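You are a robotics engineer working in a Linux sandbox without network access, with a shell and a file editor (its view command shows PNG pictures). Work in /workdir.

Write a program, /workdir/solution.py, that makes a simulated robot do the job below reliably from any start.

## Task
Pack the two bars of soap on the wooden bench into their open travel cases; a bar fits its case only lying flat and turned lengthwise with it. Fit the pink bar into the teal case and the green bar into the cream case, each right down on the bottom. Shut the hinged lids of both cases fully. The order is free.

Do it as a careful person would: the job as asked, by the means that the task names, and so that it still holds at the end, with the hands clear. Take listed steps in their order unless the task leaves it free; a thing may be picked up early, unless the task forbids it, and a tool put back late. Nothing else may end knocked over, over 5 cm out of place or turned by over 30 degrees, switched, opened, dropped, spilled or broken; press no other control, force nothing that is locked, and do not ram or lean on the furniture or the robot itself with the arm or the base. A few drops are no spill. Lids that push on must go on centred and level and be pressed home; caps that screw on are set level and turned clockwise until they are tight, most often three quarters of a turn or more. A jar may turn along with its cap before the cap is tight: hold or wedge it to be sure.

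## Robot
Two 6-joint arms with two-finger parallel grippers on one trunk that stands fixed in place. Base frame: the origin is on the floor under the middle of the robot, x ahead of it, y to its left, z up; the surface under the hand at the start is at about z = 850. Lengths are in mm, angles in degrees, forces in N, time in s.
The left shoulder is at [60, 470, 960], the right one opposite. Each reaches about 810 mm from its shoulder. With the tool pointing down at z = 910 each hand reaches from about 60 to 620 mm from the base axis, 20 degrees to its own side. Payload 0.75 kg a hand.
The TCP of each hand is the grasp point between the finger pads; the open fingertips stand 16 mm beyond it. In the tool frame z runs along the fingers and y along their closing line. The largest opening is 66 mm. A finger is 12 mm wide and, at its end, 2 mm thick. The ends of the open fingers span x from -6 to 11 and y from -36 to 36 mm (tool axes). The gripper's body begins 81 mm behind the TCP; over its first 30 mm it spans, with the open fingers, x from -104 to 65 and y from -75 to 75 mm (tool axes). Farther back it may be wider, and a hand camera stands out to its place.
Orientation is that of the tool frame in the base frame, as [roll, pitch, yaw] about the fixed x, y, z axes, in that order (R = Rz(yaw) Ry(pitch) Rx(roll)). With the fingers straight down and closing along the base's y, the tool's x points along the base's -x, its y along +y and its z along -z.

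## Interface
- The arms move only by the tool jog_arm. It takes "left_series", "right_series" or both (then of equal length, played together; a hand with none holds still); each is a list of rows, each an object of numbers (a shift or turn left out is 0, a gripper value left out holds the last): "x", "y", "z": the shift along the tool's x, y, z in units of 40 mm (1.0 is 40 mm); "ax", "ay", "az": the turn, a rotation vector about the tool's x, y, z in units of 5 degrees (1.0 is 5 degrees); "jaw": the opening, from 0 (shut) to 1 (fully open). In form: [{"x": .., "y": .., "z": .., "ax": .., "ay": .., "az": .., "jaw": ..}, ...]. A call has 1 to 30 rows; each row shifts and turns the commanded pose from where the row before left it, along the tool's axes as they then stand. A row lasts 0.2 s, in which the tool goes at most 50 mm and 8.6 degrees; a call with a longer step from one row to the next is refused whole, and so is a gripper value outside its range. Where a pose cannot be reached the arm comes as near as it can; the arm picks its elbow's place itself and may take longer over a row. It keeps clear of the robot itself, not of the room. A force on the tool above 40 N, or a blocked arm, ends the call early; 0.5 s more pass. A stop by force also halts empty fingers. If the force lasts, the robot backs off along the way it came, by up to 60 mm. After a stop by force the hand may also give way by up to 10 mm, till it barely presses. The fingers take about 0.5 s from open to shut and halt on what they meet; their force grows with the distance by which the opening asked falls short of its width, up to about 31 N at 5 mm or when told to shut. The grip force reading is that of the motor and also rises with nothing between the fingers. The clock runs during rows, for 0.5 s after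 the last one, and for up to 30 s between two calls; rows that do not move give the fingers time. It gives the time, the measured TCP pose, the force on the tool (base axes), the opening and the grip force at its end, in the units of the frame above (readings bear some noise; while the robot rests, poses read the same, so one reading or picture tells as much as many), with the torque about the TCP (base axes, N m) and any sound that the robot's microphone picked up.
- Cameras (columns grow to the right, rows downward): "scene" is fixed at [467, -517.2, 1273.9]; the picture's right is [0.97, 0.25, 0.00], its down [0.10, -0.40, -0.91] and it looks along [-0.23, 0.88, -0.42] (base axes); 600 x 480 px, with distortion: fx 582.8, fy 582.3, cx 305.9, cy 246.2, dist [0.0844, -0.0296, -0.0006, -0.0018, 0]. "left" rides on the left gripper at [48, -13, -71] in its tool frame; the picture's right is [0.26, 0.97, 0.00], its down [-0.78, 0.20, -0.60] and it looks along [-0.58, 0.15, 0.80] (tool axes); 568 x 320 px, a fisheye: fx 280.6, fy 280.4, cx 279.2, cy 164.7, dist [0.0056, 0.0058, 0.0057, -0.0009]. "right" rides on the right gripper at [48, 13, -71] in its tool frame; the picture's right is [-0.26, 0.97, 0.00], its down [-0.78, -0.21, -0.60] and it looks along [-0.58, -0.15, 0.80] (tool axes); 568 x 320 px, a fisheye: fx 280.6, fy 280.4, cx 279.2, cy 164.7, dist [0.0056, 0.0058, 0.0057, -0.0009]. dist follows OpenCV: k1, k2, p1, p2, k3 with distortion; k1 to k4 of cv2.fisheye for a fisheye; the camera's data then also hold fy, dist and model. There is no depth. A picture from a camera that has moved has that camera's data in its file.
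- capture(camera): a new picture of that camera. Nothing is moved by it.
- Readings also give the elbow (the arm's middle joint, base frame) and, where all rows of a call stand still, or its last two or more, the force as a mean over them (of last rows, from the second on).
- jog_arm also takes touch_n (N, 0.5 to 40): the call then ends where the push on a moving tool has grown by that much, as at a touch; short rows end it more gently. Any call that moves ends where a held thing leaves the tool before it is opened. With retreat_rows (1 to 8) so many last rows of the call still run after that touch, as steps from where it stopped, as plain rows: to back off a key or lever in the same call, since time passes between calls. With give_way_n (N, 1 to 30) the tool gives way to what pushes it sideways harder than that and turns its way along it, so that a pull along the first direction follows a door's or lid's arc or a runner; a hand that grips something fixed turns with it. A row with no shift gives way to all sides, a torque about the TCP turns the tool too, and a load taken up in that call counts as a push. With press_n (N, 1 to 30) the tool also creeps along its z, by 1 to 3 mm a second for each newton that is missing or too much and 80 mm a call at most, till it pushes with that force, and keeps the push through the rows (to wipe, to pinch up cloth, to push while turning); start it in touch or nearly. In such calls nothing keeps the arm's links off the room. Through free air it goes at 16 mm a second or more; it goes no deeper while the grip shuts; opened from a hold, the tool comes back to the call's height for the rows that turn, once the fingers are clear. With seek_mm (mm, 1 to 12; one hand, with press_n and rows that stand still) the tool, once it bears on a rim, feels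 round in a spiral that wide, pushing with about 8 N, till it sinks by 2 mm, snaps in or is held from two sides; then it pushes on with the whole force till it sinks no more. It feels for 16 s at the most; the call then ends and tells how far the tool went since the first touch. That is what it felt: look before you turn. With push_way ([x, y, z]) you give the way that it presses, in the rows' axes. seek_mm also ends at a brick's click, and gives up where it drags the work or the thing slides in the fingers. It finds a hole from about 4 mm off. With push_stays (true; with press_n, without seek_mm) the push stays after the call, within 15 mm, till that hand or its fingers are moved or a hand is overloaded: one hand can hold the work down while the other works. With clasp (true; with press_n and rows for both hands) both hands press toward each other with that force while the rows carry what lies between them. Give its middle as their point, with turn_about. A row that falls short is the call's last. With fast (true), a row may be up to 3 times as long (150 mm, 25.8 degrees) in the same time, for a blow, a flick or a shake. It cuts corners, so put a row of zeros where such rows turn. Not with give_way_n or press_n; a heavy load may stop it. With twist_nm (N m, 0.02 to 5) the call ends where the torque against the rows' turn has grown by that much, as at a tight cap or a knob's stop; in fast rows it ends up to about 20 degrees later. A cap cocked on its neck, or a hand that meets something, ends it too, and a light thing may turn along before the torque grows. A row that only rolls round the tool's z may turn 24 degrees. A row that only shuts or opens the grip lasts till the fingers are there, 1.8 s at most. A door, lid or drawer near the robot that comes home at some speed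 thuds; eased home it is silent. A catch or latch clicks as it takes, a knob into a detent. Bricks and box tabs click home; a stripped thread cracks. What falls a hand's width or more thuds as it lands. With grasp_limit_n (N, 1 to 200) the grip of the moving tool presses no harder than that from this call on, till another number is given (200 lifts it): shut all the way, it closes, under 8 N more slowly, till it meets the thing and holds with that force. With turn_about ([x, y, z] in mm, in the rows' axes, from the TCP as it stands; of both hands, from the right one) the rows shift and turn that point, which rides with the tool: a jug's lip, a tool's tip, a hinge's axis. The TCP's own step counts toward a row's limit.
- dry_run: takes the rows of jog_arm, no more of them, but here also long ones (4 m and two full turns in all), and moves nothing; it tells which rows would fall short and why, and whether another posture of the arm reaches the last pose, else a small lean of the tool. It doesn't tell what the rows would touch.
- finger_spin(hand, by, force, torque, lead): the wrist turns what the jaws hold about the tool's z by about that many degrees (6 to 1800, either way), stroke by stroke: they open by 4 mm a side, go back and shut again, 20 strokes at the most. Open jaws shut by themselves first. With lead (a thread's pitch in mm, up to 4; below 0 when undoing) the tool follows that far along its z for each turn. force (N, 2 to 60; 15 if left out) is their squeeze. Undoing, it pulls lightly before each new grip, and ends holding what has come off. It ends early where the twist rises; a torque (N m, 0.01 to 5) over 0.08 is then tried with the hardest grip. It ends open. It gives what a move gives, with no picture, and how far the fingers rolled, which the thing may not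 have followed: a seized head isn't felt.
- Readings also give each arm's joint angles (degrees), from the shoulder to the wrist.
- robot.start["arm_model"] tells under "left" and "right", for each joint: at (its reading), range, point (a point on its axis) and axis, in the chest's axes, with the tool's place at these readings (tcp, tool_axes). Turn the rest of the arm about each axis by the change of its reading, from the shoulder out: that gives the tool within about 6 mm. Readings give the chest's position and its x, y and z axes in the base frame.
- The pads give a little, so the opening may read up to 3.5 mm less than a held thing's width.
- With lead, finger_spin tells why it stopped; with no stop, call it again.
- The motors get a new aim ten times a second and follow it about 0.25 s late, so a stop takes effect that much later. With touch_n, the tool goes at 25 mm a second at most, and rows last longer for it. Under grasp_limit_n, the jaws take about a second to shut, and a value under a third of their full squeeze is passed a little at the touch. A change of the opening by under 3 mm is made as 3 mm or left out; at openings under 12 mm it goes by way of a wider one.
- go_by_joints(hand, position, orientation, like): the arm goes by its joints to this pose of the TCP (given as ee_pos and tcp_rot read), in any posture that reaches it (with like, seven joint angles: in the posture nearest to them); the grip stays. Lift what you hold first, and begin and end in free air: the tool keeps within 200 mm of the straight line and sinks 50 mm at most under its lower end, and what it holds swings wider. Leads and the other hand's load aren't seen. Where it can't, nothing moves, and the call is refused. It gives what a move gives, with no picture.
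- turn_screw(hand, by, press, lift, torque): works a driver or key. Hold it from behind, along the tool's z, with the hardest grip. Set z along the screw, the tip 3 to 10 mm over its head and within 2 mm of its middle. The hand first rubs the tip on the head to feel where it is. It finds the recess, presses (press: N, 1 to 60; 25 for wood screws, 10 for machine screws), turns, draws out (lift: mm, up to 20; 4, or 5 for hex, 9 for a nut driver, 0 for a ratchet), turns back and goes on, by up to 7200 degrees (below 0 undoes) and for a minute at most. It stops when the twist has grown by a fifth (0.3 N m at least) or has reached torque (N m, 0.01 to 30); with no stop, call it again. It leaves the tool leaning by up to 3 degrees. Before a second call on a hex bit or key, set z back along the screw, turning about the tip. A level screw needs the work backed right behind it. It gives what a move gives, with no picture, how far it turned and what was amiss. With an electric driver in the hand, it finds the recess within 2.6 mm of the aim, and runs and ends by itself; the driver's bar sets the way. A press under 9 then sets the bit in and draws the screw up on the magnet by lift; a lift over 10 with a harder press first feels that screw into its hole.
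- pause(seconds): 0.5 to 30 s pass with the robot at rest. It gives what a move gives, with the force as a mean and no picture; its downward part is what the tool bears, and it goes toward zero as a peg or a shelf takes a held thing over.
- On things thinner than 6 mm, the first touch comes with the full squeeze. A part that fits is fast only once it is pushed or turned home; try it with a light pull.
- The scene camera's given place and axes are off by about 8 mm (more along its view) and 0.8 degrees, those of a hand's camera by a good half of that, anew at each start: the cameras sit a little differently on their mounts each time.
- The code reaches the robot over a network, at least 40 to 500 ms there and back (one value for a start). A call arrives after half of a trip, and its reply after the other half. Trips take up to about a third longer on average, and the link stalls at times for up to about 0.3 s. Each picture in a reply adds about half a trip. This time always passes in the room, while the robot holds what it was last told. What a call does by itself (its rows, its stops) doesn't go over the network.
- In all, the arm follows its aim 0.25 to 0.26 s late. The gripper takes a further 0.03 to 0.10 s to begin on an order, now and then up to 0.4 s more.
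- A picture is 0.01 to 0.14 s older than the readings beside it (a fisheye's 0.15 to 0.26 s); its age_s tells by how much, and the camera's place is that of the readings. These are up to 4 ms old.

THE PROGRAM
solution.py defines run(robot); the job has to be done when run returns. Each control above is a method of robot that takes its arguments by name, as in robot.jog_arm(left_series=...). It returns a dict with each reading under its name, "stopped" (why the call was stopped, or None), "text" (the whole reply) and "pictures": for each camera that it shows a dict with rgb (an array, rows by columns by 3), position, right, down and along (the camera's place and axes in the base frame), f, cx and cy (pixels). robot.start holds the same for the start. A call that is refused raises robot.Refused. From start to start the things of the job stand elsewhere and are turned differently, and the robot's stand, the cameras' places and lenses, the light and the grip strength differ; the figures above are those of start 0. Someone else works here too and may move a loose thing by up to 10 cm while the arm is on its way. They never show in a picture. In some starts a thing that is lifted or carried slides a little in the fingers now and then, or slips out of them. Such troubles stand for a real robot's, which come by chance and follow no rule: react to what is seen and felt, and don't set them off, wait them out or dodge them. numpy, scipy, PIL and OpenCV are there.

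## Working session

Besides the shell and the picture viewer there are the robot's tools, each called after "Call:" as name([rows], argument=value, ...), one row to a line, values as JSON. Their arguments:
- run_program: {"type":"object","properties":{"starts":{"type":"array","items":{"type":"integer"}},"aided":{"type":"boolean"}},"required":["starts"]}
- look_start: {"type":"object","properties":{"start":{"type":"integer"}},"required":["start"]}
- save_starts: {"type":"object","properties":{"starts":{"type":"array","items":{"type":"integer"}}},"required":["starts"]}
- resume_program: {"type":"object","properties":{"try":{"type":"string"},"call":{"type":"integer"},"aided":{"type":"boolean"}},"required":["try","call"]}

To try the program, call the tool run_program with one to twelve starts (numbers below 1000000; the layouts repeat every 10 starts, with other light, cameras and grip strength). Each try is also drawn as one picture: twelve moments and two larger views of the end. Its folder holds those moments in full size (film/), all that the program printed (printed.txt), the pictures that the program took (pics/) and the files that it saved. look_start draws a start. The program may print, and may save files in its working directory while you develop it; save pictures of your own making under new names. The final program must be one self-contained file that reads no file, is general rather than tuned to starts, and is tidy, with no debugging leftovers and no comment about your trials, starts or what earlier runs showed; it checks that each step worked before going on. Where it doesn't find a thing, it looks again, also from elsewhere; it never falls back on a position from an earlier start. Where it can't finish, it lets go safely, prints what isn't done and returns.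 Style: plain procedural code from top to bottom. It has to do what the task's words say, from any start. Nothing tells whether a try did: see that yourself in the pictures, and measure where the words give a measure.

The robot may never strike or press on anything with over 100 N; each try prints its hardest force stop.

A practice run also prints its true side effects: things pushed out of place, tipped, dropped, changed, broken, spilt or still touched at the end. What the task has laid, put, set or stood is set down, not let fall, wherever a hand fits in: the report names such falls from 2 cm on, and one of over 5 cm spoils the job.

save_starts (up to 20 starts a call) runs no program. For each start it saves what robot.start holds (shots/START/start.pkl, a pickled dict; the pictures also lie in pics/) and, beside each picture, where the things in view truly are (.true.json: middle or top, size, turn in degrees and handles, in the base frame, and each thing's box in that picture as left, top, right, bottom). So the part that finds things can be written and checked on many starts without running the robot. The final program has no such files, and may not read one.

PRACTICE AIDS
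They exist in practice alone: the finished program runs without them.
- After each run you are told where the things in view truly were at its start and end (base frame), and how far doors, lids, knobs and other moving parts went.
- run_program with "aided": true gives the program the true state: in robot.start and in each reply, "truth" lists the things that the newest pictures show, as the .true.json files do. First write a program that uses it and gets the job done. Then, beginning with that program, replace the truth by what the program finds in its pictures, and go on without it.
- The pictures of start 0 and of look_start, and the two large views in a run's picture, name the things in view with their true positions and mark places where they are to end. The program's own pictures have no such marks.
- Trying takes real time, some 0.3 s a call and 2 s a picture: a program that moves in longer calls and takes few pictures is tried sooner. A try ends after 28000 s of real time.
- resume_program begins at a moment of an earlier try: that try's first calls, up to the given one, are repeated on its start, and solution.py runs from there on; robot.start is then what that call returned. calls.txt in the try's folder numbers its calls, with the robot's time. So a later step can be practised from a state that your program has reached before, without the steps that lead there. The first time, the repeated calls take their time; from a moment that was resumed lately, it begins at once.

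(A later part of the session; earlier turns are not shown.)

Call:
run_program(starts=[32,35,37,38,39,40], aided=true)

```text
start 32: the program ran to its end; ended at 351 s after 218 calls; force stops 0; side effects: none; picture: runs/017_start32/film.png
truly, at the start (base frame, mm): soap bar middle [294.0, 272.0, 863.0], turned 84.0 degrees; soap case top [331.0, 71.0, 854.0], turned 102.0 degrees; soap case lid middle [278.0, 60.0, 905.0], turned to 125.3 degrees (shut 0.0, open 130.0); soap bar middle [312.0, -135.0, 863.0], turned 110.0 degrees; soap case top [415.0, -100.0, 854.0], turned -3.0 degrees; soap case lid middle [417.0, -46.0, 905.0], turned to 125.3 degrees (shut 0.0, open 130.0); soap case middle [415.0, -100.0, 865.0], turned -3.0 degrees; soap case middle [331.0, 71.0, 865.0], turned 102.0 degrees; vitamin tablet middle [421.0, 110.0, 857.0], turned -90.0 degrees; vitamin tablet middle [421.0, 130.0, 857.0], turned -90.0 degrees; vitamin tablet middle [421.0, 150.0, 857.0], turned -90.0 degrees; tablet dish middle [432.0, 130.0, 857.0], turned -90.0 degrees; vitamin tablet middle [443.0, 110.0, 857.0], turned -90.0 degrees; vitamin tablet middle [443.0, 130.0, 857.0], turned -90.0 degrees; vitamin tablet middle [443.0, 150.0, 857.0], turned -90.0 degrees; yellow sunday lid middle [520.0, 10.0, 872.0], turned to -0.0 degrees (shut 0.0, open 115.0)
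truly, at the end (base frame, mm): soap bar middle [308.0, 66.0, 867.0], turned 108.0 degrees; soap case top [308.0, 66.0, 854.0], turned 107.0 degrees; soap case lid middle [308.0, 66.0, 884.0], turned to 0.1 degrees (shut 0.0, open 130.0); soap bar middle [415.0, -98.0, 867.0], turned -1.0 degrees; soap case top [415.0, -99.0, 854.0], turned -1.0 degrees; soap case lid middle [415.0, -99.0, 884.0], turned to -0.0 degrees (shut 0.0, open 130.0); rinse cup middle [560.0, -460.0, 893.0], turned -90.0 degrees; rechargeable battery middle [531.0, 535.0, 861.0], turned 180.0 degrees; nail brush middle [560.0, -350.0, 867.0], turned 5.0 degrees; rechargeable battery middle [552.0, 535.0, 861.0], turned 180.0 degrees; cell dish middle [562.0, 535.0, 858.0], turned -90.0 degrees; rechargeable battery middle [573.0, 535.0, 861.0], turned 180.0 degrees; rechargeable battery middle [594.0, 535.0, 861.0], turned 180.0 degrees; sponge middle [560.0, -260.0, 866.0]; vitamin tablet middle [422.0, 150.0, 857.0], turned -89.0 degrees; yellow monday lid middle [520.0, 190.0, 872.0], turned to -0.0 degrees (shut 0.0, open 115.0)
truly, parts that move: soap case lid turns from 0 (shut) to 130 (open) degrees: 125.3 at the start, 125.3 to 125.3 on the way, 125.3 at the end; soap case lid turns from 0 (shut) to 130 (open) degrees: 125.3 at the start, 125.3 to 125.3 on the way, 125.3 at the end; yellow sunday lid turns from 0 (shut) to 115 (open) degrees: -0 at the start, -0 to -0 on the way, -0 at the end; yellow saturday lid turns from 0 (shut) to 115 (open) degrees: -0 at the start, -0 to -0 on the way, -0 at the end; yellow friday lid turns from 0 (shut) to 115 (open) degrees: -0 at the start, -0 to -0 on the way, -0 at the end; yellow monday lid turns from 0 (shut) to 115 (open) degrees: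 -0 at the start, -0 to -0 on the way, -0 at the end; yellow thursday lid turns from 0 (shut) to 115 (open) degrees: -0 at the start, -0 to -0 on the way, -0 at the end; yellow wednesday lid turns from 0 (shut) to 115 (open) degrees: -0 at the start, -0 to -0 on the way, -0 at the end
cpu 33 calls 218 clock 350.7

start 35: the program ran to its end; ended at 458 s after 226 calls; force stops 0; side effects: none; picture: runs/017_start35/film.png
truly, at the start (base frame, mm): soap bar middle [390.0, 311.0, 863.0], turned -154.0 degrees; soap case top [535.0, 209.0, 854.0], turned 7.0 degrees; soap case lid middle [528.0, 262.0, 905.0], turned to 125.3 degrees (shut 0.0, open 130.0); soap bar middle [450.0, -44.0, 863.0], turned 157.0 degrees; soap case top [481.0, 82.0, 854.0], turned -129.0 degrees; soap case lid middle [523.0, 48.0, 905.0], turned to 125.3 degrees (shut 0.0, open 130.0); soap case middle [535.0, 209.0, 865.0], turned 7.0 degrees; vitamin tablet middle [584.0, 279.0, 857.0], turned -90.0 degrees; vitamin tablet middle [584.0, 299.0, 857.0], turned -90.0 degrees; vitamin tablet middle [584.0, 319.0, 857.0], turned -90.0 degrees; soap case middle [481.0, 82.0, 865.0], turned -129.0 degrees; tablet dish middle [595.0, 299.0, 857.0], turned -90.0 degrees; vitamin tablet middle [606.0, 279.0, 857.0], turned -90.0 degrees; vitamin tablet middle [606.0, 299.0, 857.0], turned -90.0 degrees; vitamin tablet middle [606.0, 319.0, 857.0], turned -90.0 degrees; yellow thursday lid middle [683.0, 269.0, 872.0], turned to -0.0 degrees (shut 0.0, open 115.0)
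truly, at the end (base frame, mm): soap bar middle [605.0, 162.0, 863.0], turned 10.0 degrees; soap case top [534.0, 219.0, 854.0], turned 9.0 degrees; soap case lid middle [526.0, 273.0, 904.0], turned to 127.0 degrees (shut 0.0, open 130.0); soap bar middle [478.0, 82.0, 867.0], turned 51.0 degrees; soap case top [480.0, 81.0, 854.0], turned -129.0 degrees; soap case lid middle [480.0, 81.0, 884.0], turned to -0.0 degrees (shut 0.0, open 130.0); rechargeable battery middle [581.0, 535.0, 861.0], turned 180.0 degrees; rinse cup middle [610.0, -460.0, 893.0], turned -90.0 degrees; vitamin tablet middle [584.0, 319.0, 857.0], turned -90.0 degrees; rechargeable battery middle [602.0, 535.0, 861.0], turned 180.0 degrees; vitamin tablet middle [584.0, 299.0, 857.0], turned -90.0 degrees; soap case middle [534.0, 219.0, 865.0], turned 9.0 degrees; nail brush middle [610.0, -350.0, 867.0], turned 5.0 degrees; cell dish middle [612.0, 535.0, 858.0], turned -90.0 degrees; vitamin tablet middle [584.0, 279.0, 857.0], turned -90.0 degrees; vitamin tablet middle [606.0, 319.0, 857.0], turned -90.0 degrees
truly, parts that move: soap case lid turns from 0 (shut) to 130 (open) degrees: 125.3 at the start, 125.3 to 125.3 on the way, 125.3 at the end; soap case lid turns from 0 (shut) to 130 (open) degrees: 125.3 at the start, 125.3 to 125.3 on the way, 125.3 at the end; yellow thursday lid turns from 0 (shut) to 115 (open) degrees: -0 at the start, -0 to -0 on the way, -0 at the end; yellow friday lid turns from 0 (shut) to 115 (open) degrees: -0 at the start, -0 to -0 on the way, -0 at the end; first aid drawer slides from 0 (shut) to 328 (open) mm: 0 at the start, 0 to 0 on the way, 0 at the end; yellow sunday lid turns from 0 (shut) to 115 (open) degrees: -0 at the start, -0 to -0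 on the way, -0 at the end; yellow saturday lid turns from 0 (shut) to 115 (open) degrees: -0 at the start, -0 to -0 on the way, -0 at the end; soap case lid turns from 0 (shut) to 130 (open) degrees: 127 at the start, 127 to 127 on the way, 127 at the end
Not done: the pink bar is not in the teal case.
Not done: the teal case is not shut.
cpu 48 calls 226 clock 457.9

start 37: the program ran to its end; ended at 401 s after 256 calls; force stops 0; side effects: none; picture: runs/017_start37/film.png
truly, at the start (base frame, mm): soap bar middle [291.0, 217.0, 863.0], turned 166.0 degrees; soap case top [357.0, 74.0, 854.0], turned -149.0 degrees; soap case lid middle [385.0, 28.0, 905.0], turned to 125.3 degrees (shut 0.0, open 130.0); soap bar middle [313.0, -262.0, 863.0], turned 31.0 degrees; soap case top [337.0, -104.0, 854.0], turned 21.0 degrees; soap case lid middle [317.0, -54.0, 905.0], turned to 125.3 degrees (shut 0.0, open 130.0); soap case middle [357.0, 74.0, 865.0], turned -149.0 degrees; soap case middle [337.0, -104.0, 865.0], turned 21.0 degrees; vitamin tablet middle [491.0, 110.0, 857.0], turned -90.0 degrees; vitamin tablet middle [491.0, 130.0, 857.0], turned -90.0 degrees; vitamin tablet middle [491.0, 150.0, 857.0], turned -90.0 degrees; tablet dish middle [502.0, 130.0, 857.0], turned -90.0 degrees; vitamin tablet middle [513.0, 110.0, 857.0], turned -90.0 degrees; vitamin tablet middle [513.0, 130.0, 857.0], turned -90.0 degrees; vitamin tablet middle [513.0, 150.0, 857.0], turned -90.0 degrees; yellow thursday lid middle [590.0, 100.0, 872.0], turned to -0.0 degrees (shut 0.0, open 115.0)
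truly, at the end (base frame, mm): soap bar middle [355.0, 74.0, 867.0], turned -148.0 degrees; soap case top [356.0, 75.0, 854.0], turned -148.0 degrees; soap case lid middle [356.0, 75.0, 884.0], turned to -0.0 degrees (shut 0.0, open 130.0); soap bar middle [336.0, -104.0, 867.0], turned 22.0 degrees; soap case top [337.0, -104.0, 854.0], turned 21.0 degrees; soap case lid middle [337.0, -104.0, 884.0], turned to 0.1 degrees (shut 0.0, open 130.0); rinse cup middle [560.0, -460.0, 893.0], turned -90.0 degrees; nail brush middle [560.0, -350.0, 867.0], turned 5.0 degrees; sponge middle [560.0, -260.0, 866.0]; soap case middle [337.0, -104.0, 865.0], turned 21.0 degrees; vitamin tablet middle [491.0, 150.0, 857.0], turned -90.0 degrees; vitamin tablet middle [513.0, 150.0, 857.0], turned -90.0 degrees; vitamin tablet middle [491.0, 130.0, 857.0], turned -90.0 degrees; soap case middle [356.0, 75.0, 865.0], turned -148.0 degrees
truly, parts that move: soap case lid turns from 0 (shut) to 130 (open) degrees: 125.3 at the start, -0 to 125.6 on the way, -0 at the end; soap case lid turns from 0 (shut) to 130 (open) degrees: 125.3 at the start, 0.1 to 125.3 on the way, 0.1 at the end; yellow thursday lid turns from 0 (shut) to 115 (open) degrees: -0 at the start, -0 to -0 on the way, -0 at the end; crusher lever turns from 0 (shut) to 85 (open) degrees: 85 at the start, 85 to 85 on the way, 85 at the end; yellow sunday lid turns from 0 (shut) to 115 (open) degrees: -0 at the start, -0 to -0 on the way, -0 at the end; yellow saturday lid turns from 0 (shut) to 115 (open) degrees: -0 at the start, -0 to -0 on the way, -0 at the end; first aid drawer slides from 0 (shut) to 328 (open) mm: 0 at the start, 0 to 0 on the way, 0 at the end; yellow monday lid turns from 0 (shut) to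 115 (open) degrees: -0 at the start, -0 to -0 on the way, -0 at the end
STOPPED #190 stopped in row 8 (right hand): the held thing left the tool; the commanded pose is now the measured one
cpu 35 calls 256 clock 400.8

start 38: the program ran to its end; ended at 459 s after 213 calls; force stops 0; side effects: none; picture: runs/017_start38/film.png
truly, at the start (base frame, mm): soap bar middle [316.0, 199.0, 863.0], turned 12.0 degrees; soap case top [414.0, 97.0, 854.0], turned 68.0 degrees; soap case lid middle [364.0, 117.0, 905.0], turned to 125.3 degrees (shut 0.0, open 130.0); soap bar middle [319.0, -208.0, 863.0], turned 93.0 degrees; soap case top [436.0, -44.0, 854.0], turned 147.0 degrees; soap case lid middle [407.0, -89.0, 905.0], turned to 125.3 degrees (shut 0.0, open 130.0); soap case middle [414.0, 97.0, 865.0], turned 68.0 degrees; soap case middle [436.0, -44.0, 865.0], turned 147.0 degrees; vitamin tablet middle [534.0, 119.0, 857.0], turned -90.0 degrees; vitamin tablet middle [534.0, 99.0, 857.0], turned -90.0 degrees; vitamin tablet middle [534.0, 79.0, 857.0], turned -90.0 degrees; tablet dish middle [545.0, 99.0, 857.0], turned -90.0 degrees; vitamin tablet middle [556.0, 119.0, 857.0], turned -90.0 degrees; vitamin tablet middle [556.0, 99.0, 857.0], turned -90.0 degrees; vitamin tablet middle [556.0, 79.0, 857.0], turned -90.0 degrees; sponge middle [560.0, -260.0, 866.0]
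truly, at the end (base frame, mm): soap bar middle [411.0, 98.0, 867.0], turned -112.0 degrees; soap case top [414.0, 97.0, 854.0], turned 68.0 degrees; soap case lid middle [414.0, 97.0, 884.0], turned to -0.0 degrees (shut 0.0, open 130.0); soap bar middle [448.0, -54.0, 867.0], turned 144.0 degrees; soap case top [448.0, -53.0, 854.0], turned 144.0 degrees; soap case lid middle [449.0, -53.0, 884.0], turned to -0.0 degrees (shut 0.0, open 130.0); rinse cup middle [560.0, -460.0, 893.0], turned -90.0 degrees; nail brush middle [560.0, -350.0, 867.0], turned 5.0 degrees; sponge middle [560.0, -260.0, 866.0]; soap case middle [414.0, 97.0, 865.0], turned 68.0 degrees
truly, parts that move: soap case lid turns from 0 (shut) to 130 (open) degrees: 125.3 at the start, -0 to 125.5 on the way, -0 at the end; soap case lid turns from 0 (shut) to 130 (open) degrees: 125.3 at the start, 125.3 to 125.3 on the way, 125.3 at the end; crusher lever turns from 0 (shut) to 85 (open) degrees: 85 at the start, 85 to 85 on the way, 85 at the end; yellow sunday lid turns from 0 (shut) to 115 (open) degrees: -0 at the start, -0 to -0 on the way, -0 at the end; yellow monday lid turns from 0 (shut) to 115 (open) degrees: -0 at the start, -0 to -0 on the way, -0 at the end; yellow tuesday lid turns from 0 (shut) to 115 (open) degrees: -0 at the start, -0 to -0 on the way, -0 at the end; first aid drawer slides from 0 (shut) to 328 (open) mm: 0 at the start, 0 to 0 on the way, 0 at the end; yellow wednesday lid turns from 0 (shut) to 115 (open) degrees: -0 at the start, -0 to -0 on the way, -0 at the end
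cpu 35 calls 213 clock 458.3

start 39: the program ran to its end; ended at 367 s after 208 calls; force stops 0; side effects: none; picture: runs/017_start39/film.png
truly, at the start (base frame, mm): soap bar middle [269.0, 244.0, 863.0], turned -8.0 degrees; soap case top [410.0, 27.0, 854.0], turned 3.0 degrees; soap case lid middle [407.0, 81.0, 905.0], turned to 125.3 degrees (shut 0.0, open 130.0); soap bar middle [254.0, -260.0, 863.0], turned -78.0 degrees; soap case top [351.0, -136.0, 854.0], turned 99.0 degrees; soap case lid middle [298.0, -145.0, 905.0], turned to 125.3 degrees (shut 0.0, open 130.0); vitamin tablet middle [417.0, 110.0, 857.0], turned -90.0 degrees; vitamin tablet middle [417.0, 130.0, 857.0], turned -90.0 degrees; vitamin tablet middle [417.0, 150.0, 857.0], turned -90.0 degrees; tablet dish middle [428.0, 130.0, 857.0], turned -90.0 degrees; vitamin tablet middle [439.0, 110.0, 857.0], turned -90.0 degrees; soap case middle [410.0, 27.0, 865.0], turned 3.0 degrees; vitamin tablet middle [439.0, 130.0, 857.0], turned -90.0 degrees; vitamin tablet middle [439.0, 150.0, 857.0], turned -90.0 degrees; yellow thursday lid middle [516.0, 100.0, 872.0], turned to -0.0 degrees (shut 0.0, open 115.0); yellow wednesday lid middle [516.0, 130.0, 872.0], turned to -0.0 degrees (shut 0.0, open 115.0)
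truly, at the end (base frame, mm): soap case top [410.0, 29.0, 854.0], turned 2.0 degrees; soap case lid middle [410.0, 28.0, 884.0], turned to -0.0 degrees (shut 0.0, open 130.0); soap case top [352.0, -136.0, 854.0], turned 99.0 degrees; soap case lid middle [352.0, -136.0, 884.0], turned to 0.1 degrees (shut 0.0, open 130.0); rinse cup middle [560.0, -460.0, 893.0], turned -90.0 degrees; nail brush middle [560.0, -350.0, 867.0], turned 5.0 degrees; soap case middle [352.0, -136.0, 865.0], turned 99.0 degrees; sponge middle [560.0, -260.0, 866.0]; vitamin tablet middle [417.0, 150.0, 857.0], turned -90.0 degrees; vitamin tablet middle [439.0, 150.0, 857.0], turned -90.0 degrees; yellow monday lid middle [516.0, 190.0, 872.0], turned to -0.0 degrees (shut 0.0, open 115.0); vitamin tablet middle [417.0, 130.0, 857.0], turned -90.0 degrees; tablet dish middle [428.0, 130.0, 857.0], turned -90.0 degrees; vitamin tablet middle [439.0, 130.0, 857.0], turned -90.0 degrees; yellow tuesday lid middle [516.0, 160.0, 872.0], turned to -0.0 degrees (shut 0.0, open 115.0); vitamin tablet middle [417.0, 110.0, 857.0], turned -90.0 degrees
truly, parts that move: soap case lid turns from 0 (shut) to 130 (open) degrees: 125.3 at the start, 125.3 to 125.3 on the way, 125.3 at the end; soap case lid turns from 0 (shut) to 130 (open) degrees: 125.3 at the start, 125.3 to 125.3 on the way, 125.3 at the end; yellow thursday lid turns from 0 (shut) to 115 (open) degrees: -0 at the start, -0 to -0 on the way, -0 at the end; yellow wednesday lid turns from 0 (shut) to 115 (open) degrees: -0 at the start, -0 to -0 on the way, -0 at the end; yellow sunday lid turns from 0 (shut) to 115 (open) degrees: -0 at the start, -0 to -0 on the way, -0 at the end; crusher lever turns from 0 (shut) to 85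 (open) degrees: 85 at the start, 85 to 85 on the way, 85 at the end; yellow saturday lid turns from 0 (shut) to 115 (open) degrees: -0 at the start, -0 to -0 on the way, -0 at the end; yellow monday lid turns from 0 (shut) to 115 (open) degrees: -0 at the start, -0 to -0 on the way, -0 at the end
cpu 30 calls 207 clock 366.7

start 40: the program ran to its end; ended at 364 s after 226 calls; force stops 0; side effects: none; picture: runs/017_start40/film.png
truly, at the start (base frame, mm): soap bar middle [371.0, 390.0, 863.0], turned -125.0 degrees; soap case top [422.0, 261.0, 854.0], turned -87.0 degrees; soap case lid middle [476.0, 264.0, 905.0], turned to 125.3 degrees (shut 0.0, open 130.0); soap bar middle [338.0, -53.0, 863.0], turned 29.0 degrees; soap case top [401.0, 53.0, 854.0], turned 32.0 degrees; soap case lid middle [372.0, 98.0, 905.0], turned to 125.3 degrees (shut 0.0, open 130.0); soap case middle [401.0, 53.0, 865.0], turned 32.0 degrees; soap case middle [422.0, 261.0, 865.0], turned -87.0 degrees; vitamin tablet middle [534.0, 262.0, 857.0], turned -90.0 degrees; vitamin tablet middle [534.0, 242.0, 857.0], turned -90.0 degrees; vitamin tablet middle [556.0, 262.0, 857.0], turned -90.0 degrees; tablet dish middle [545.0, 242.0, 857.0], turned -90.0 degrees; rechargeable battery middle [531.0, 585.0, 861.0], turned 180.0 degrees; vitamin tablet middle [534.0, 222.0, 857.0], turned -90.0 degrees; vitamin tablet middle [556.0, 242.0, 857.0], turned -90.0 degrees; rechargeable battery middle [552.0, 585.0, 861.0], turned 180.0 degrees
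truly, at the end (base frame, mm): soap bar middle [423.0, 262.0, 867.0], turned 95.0 degrees; soap case top [419.0, 262.0, 854.0], turned -85.0 degrees; soap case lid middle [419.0, 261.0, 884.0], turned to -0.0 degrees (shut 0.0, open 130.0); soap bar middle [401.0, 51.0, 867.0], turned 32.0 degrees; soap case top [401.0, 53.0, 854.0], turned 32.0 degrees; soap case lid middle [402.0, 52.0, 884.0], turned to 0.1 degrees (shut 0.0, open 130.0); soap case middle [419.0, 262.0, 865.0], turned -85.0 degrees; rinse cup middle [560.0, -410.0, 893.0], turned -90.0 degrees; nail brush middle [560.0, -300.0, 867.0], turned 5.0 degrees; vitamin tablet middle [534.0, 262.0, 857.0], turned -90.0 degrees; vitamin tablet middle [534.0, 242.0, 857.0], turned -90.0 degrees; vitamin tablet middle [556.0, 262.0, 857.0], turned -90.0 degrees; tablet dish middle [545.0, 242.0, 857.0], turned -90.0 degrees; vitamin tablet middle [534.0, 222.0, 857.0], turned -90.0 degrees; vitamin tablet middle [556.0, 242.0, 857.0], turned -90.0 degrees; vitamin tablet middle [556.0, 222.0, 857.0], turned -90.0 degrees
truly, parts that move: soap case lid turns from 0 (shut) to 130 (open) degrees: 125.3 at the start, 125.3 to 125.3 on the way, 125.3 at the end; soap case lid turns from 0 (shut) to 130 (open) degrees: 125.3 at the start, 0.1 to 126.3 on the way, 0.1 at the end; crusher lever turns from 0 (shut) to 85 (open) degrees: 85 at the start, 85 to 85 on the way, 85 at the end; yellow monday lid turns from 0 (shut) to 115 (open) degrees: -0 at the start, -0 to -0 on the way, -0 at the end; yellow tuesday lid turns from 0 (shut) to 115 (open) degrees: -0 at the start, -0 to -0 on the way, -0 at the end; first aid drawer slides from 0 (shut) to 328 (open) mm: 0 at the start, 0 to 0 on the way, 0 at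 the end; soap case lid turns from 0 (shut) to 130 (open) degrees: 128.2 at the start, -0 to 128.2 on the way, -0 at the end; yellow wednesday lid turns from 0 (shut) to 115 (open) degrees: -0 at the start, -0 to -0 on the way, -0 at the end
STOPPED #76 stopped in row 8 (right hand): the held thing left the tool; the commanded pose is now the measured one
STOPPED #155 stopped in row 7 (right hand): the held thing left the tool; the commanded pose is now the measured one
cpu 32 calls 226 clock 363.6
```

```bash
cd /workdir && for r in 35; do echo == $r; grep -E "FAULT|SEATED|^nudge|^transfer|= transfer F|STOPPED|= pick| pick |lay_down l|lay_down r|^shut|= begin|= locate F" runs/017_start$r/trace.txt | sed -E 's/ +/ /g' | cut -c1-80 | head -16; done; grep -m1 -A14 "lay_down left" runs/017_start35/trace.txt | sed -E 's/ +/ /g' | cut -c1-170; for f in 017_start37 017_start40 015_start32; do echo == $f; grep -E "^ *pick|left the tool|= pick" runs/$f/trace.txt | sed -E 's/ +/ /g' | cut -c1-70; done; grep -B7 -A1 "left the tool" runs/017_start40/trace.txt | sed -E 's/ +/ /g' | cut -c1-190
```

```text
== 35
transfer pink bar
 pick left pink bar [ 3.5 0. 14.7]y180
 = pick True
 FAULT drop [ 6.3 -34.7 0. ] (0, 0, 17.071203417073146)
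SEATED False [ 7.7 -67.3 13. ] [-1.2 -0.6 -0.4]
transfer pink bar
= transfer False
nudge pink bar
 = begin_stroke True
SEATED False [ 60.2 -67.7 12.8] [ 0.6 -0.1 0. ]
transfer pink bar
= transfer False
nudge pink bar
SEATED False [ 60.2 -67.7 12.9] [ 0.5 -0.2 -0. ]
transfer pink bar
= transfer False
 lay_down left
 travel [396. 200. 938.2]y-45 -> True miss [-0.7 -1.4 -0.9] F [ 7. -7.3 -4.9] #121
 obs45 #122 green 0.67/1.00/0.4 | teal 0.23/0.95/2.0 held [-0.9 0.2 9.8] [-89.4 0.3 0.2] gap 25.2 lid126.9 
 step [394.7 199.4 903.6]y-45 -> True miss [-0.9 -1.3 -0.7] F [-0.4 1.2 3.5] #123
 obs46 #124 green 0.68/1.00/0.2 | teal 0.24/0.97/0.9 held [-0.8 0.2 9.7] [-89.2 0.5 0.3] gap 25.2 lid126.9 
 step [393.7 198.1 893.5]y-44 -> True miss [1.3 0. 4.9] F [ 0.8 -5.3 9.1] #125
 set_gap left 42.0 -> None gap 42.5
 step [383. 186.7 913.4]y-45 -> True miss [ 0.5 -0.8 -0.7] F [-0.2 1.7 -8.7] #127
 = lay_down None
 step [383.6 185.9 917.7]y-44 -> True miss [ 0.3 -0.7 0.5] F [ 0.1 1.5 -8.9] #128
 set_gap left 66.0 -> None gap 66.0
 step [383.1 185. 967.8]y-44 -> True miss [ 0. -1.6 0.6] F [ 0.3 0.5 -8.4] #130
= transfer True
look_over green bar
 locate [cream case,green bar]
== 017_start37
 pick left pink bar [-3.5 0. 14.7]y-0
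 = pick True
 pick left pink bar [ 3.5 26.7 0. ]y180
 = pick True
 pick left pink bar [ 3.5 0. 14.7]y180
 = pick True
 pick right green bar [ 3.5 0. 14.7]y180
 = pick True
 pick right green bar [ 3.5 26.7 0. ]y180
 = pick True
 pick right green bar [-3.5 0. 14.7]y-0
 STOPPED #190 stopped in row 8 (right hand): the held thing left the t
 = pick False
 pick right green bar [-3.5 0. 14.7]y-0
 = pick True
== 017_start40
 pick left pink bar [ 3.5 0. 14.7]y180
 = pick True
 pick right green bar [ 2.4 -0. 16.6]y-0
 STOPPED #76 stopped in row 8 (right hand): the held thing left the to
 = pick False
 pick right green bar [-2.4 0. 16.6]y180
 = pick True
 pick right green bar [ 0.5 27.9 0. ]y-170
 = pick True
 pick right green bar [-2.4 0. 16.6]y180
 = pick True
 STOPPED #155 stopped in row 7 (right hand): the held thing left the t
 pick right green bar [-2.4 0. 16.6]y180
 = pick True
== 015_start32
 pick left pink bar [-3.5 0. 27.7]y-0
 = pick True
 pick left pink bar [-23.5 0. 27.7]y-0
 = pick True
 pick right green bar [ 3.5 0. 27.7]y180
 STOPPED #124 stopped in row 7 (right hand): the held thing left the t
 = pick False
 pick right green bar [ 3.5 0. 27.7]y180
 = pick True
 step [332.9 -52.9 907.6]y-151 -> True miss [-0.4 0.8 0.5] F [2.6 0.9 5.5] #70
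 obs23 #71 green 0.75/0.99/1.2 | cream 0.21/0.91/1.3 lid124.8 TRUE lid-0.0 lid125.3 [401.0, 53.0, 865.0] y32 [419.0, 262.0, 865.0] y-85
 step [332.9 -52.9 891.6]y-151 -> True miss [-0.3 1.5 1.5] F [1.1 3.1 5.6] #72
 obs24 #73 green 0.87/1.00/1.7 | cream 0.22/0.91/1.3 lid124.9 TRUE lid-0.0 lid125.3 [401.0, 53.0, 865.0] y32 [419.0, 262.0, 865.0] y-85
 step [332.9 -52.9 879.6]y-151 -> True miss [-0.1 -1.3 0.5] F [0.2 2.2 5.7] #74
 set_gap right 0 -> None gap 49.1
 lift right
 STOPPED #76 stopped in row 8 (right hand): the held thing left the tool; the commanded pose is now the measured one
 step [333.6 -54. 925.2]y-152 -> False miss [-0.8 -2.4 -3. ] F [0. 0.1 0. ] #76
--
 set_gap right 0 -> None gap 49.1
 lift right
 step [403.8 -89.5 923.4]y-131 -> True miss [ 0.8 -0.9 -0.6] F [ 2.4 1.5 -9.3] #153
 = lift True
 obs53 #154 green 0.84/1.00/0.3 | cream 0.13/0.69/0.4 held [-1.4 -0.1 -2.2] [-0.4 19.5 -0.1] gap 49.1 lid124.8 
 = pick True
 place right green bar [75,35,0]
 STOPPED #155 stopped in row 7 (right hand): the held thing left the tool; the commanded pose is now the measured one
 travel [436.2 -11.8 922.4]y-148 -> False miss [-2.7 -7.1 -3. ] F [ -7.4 -10. -3.1] #155
```

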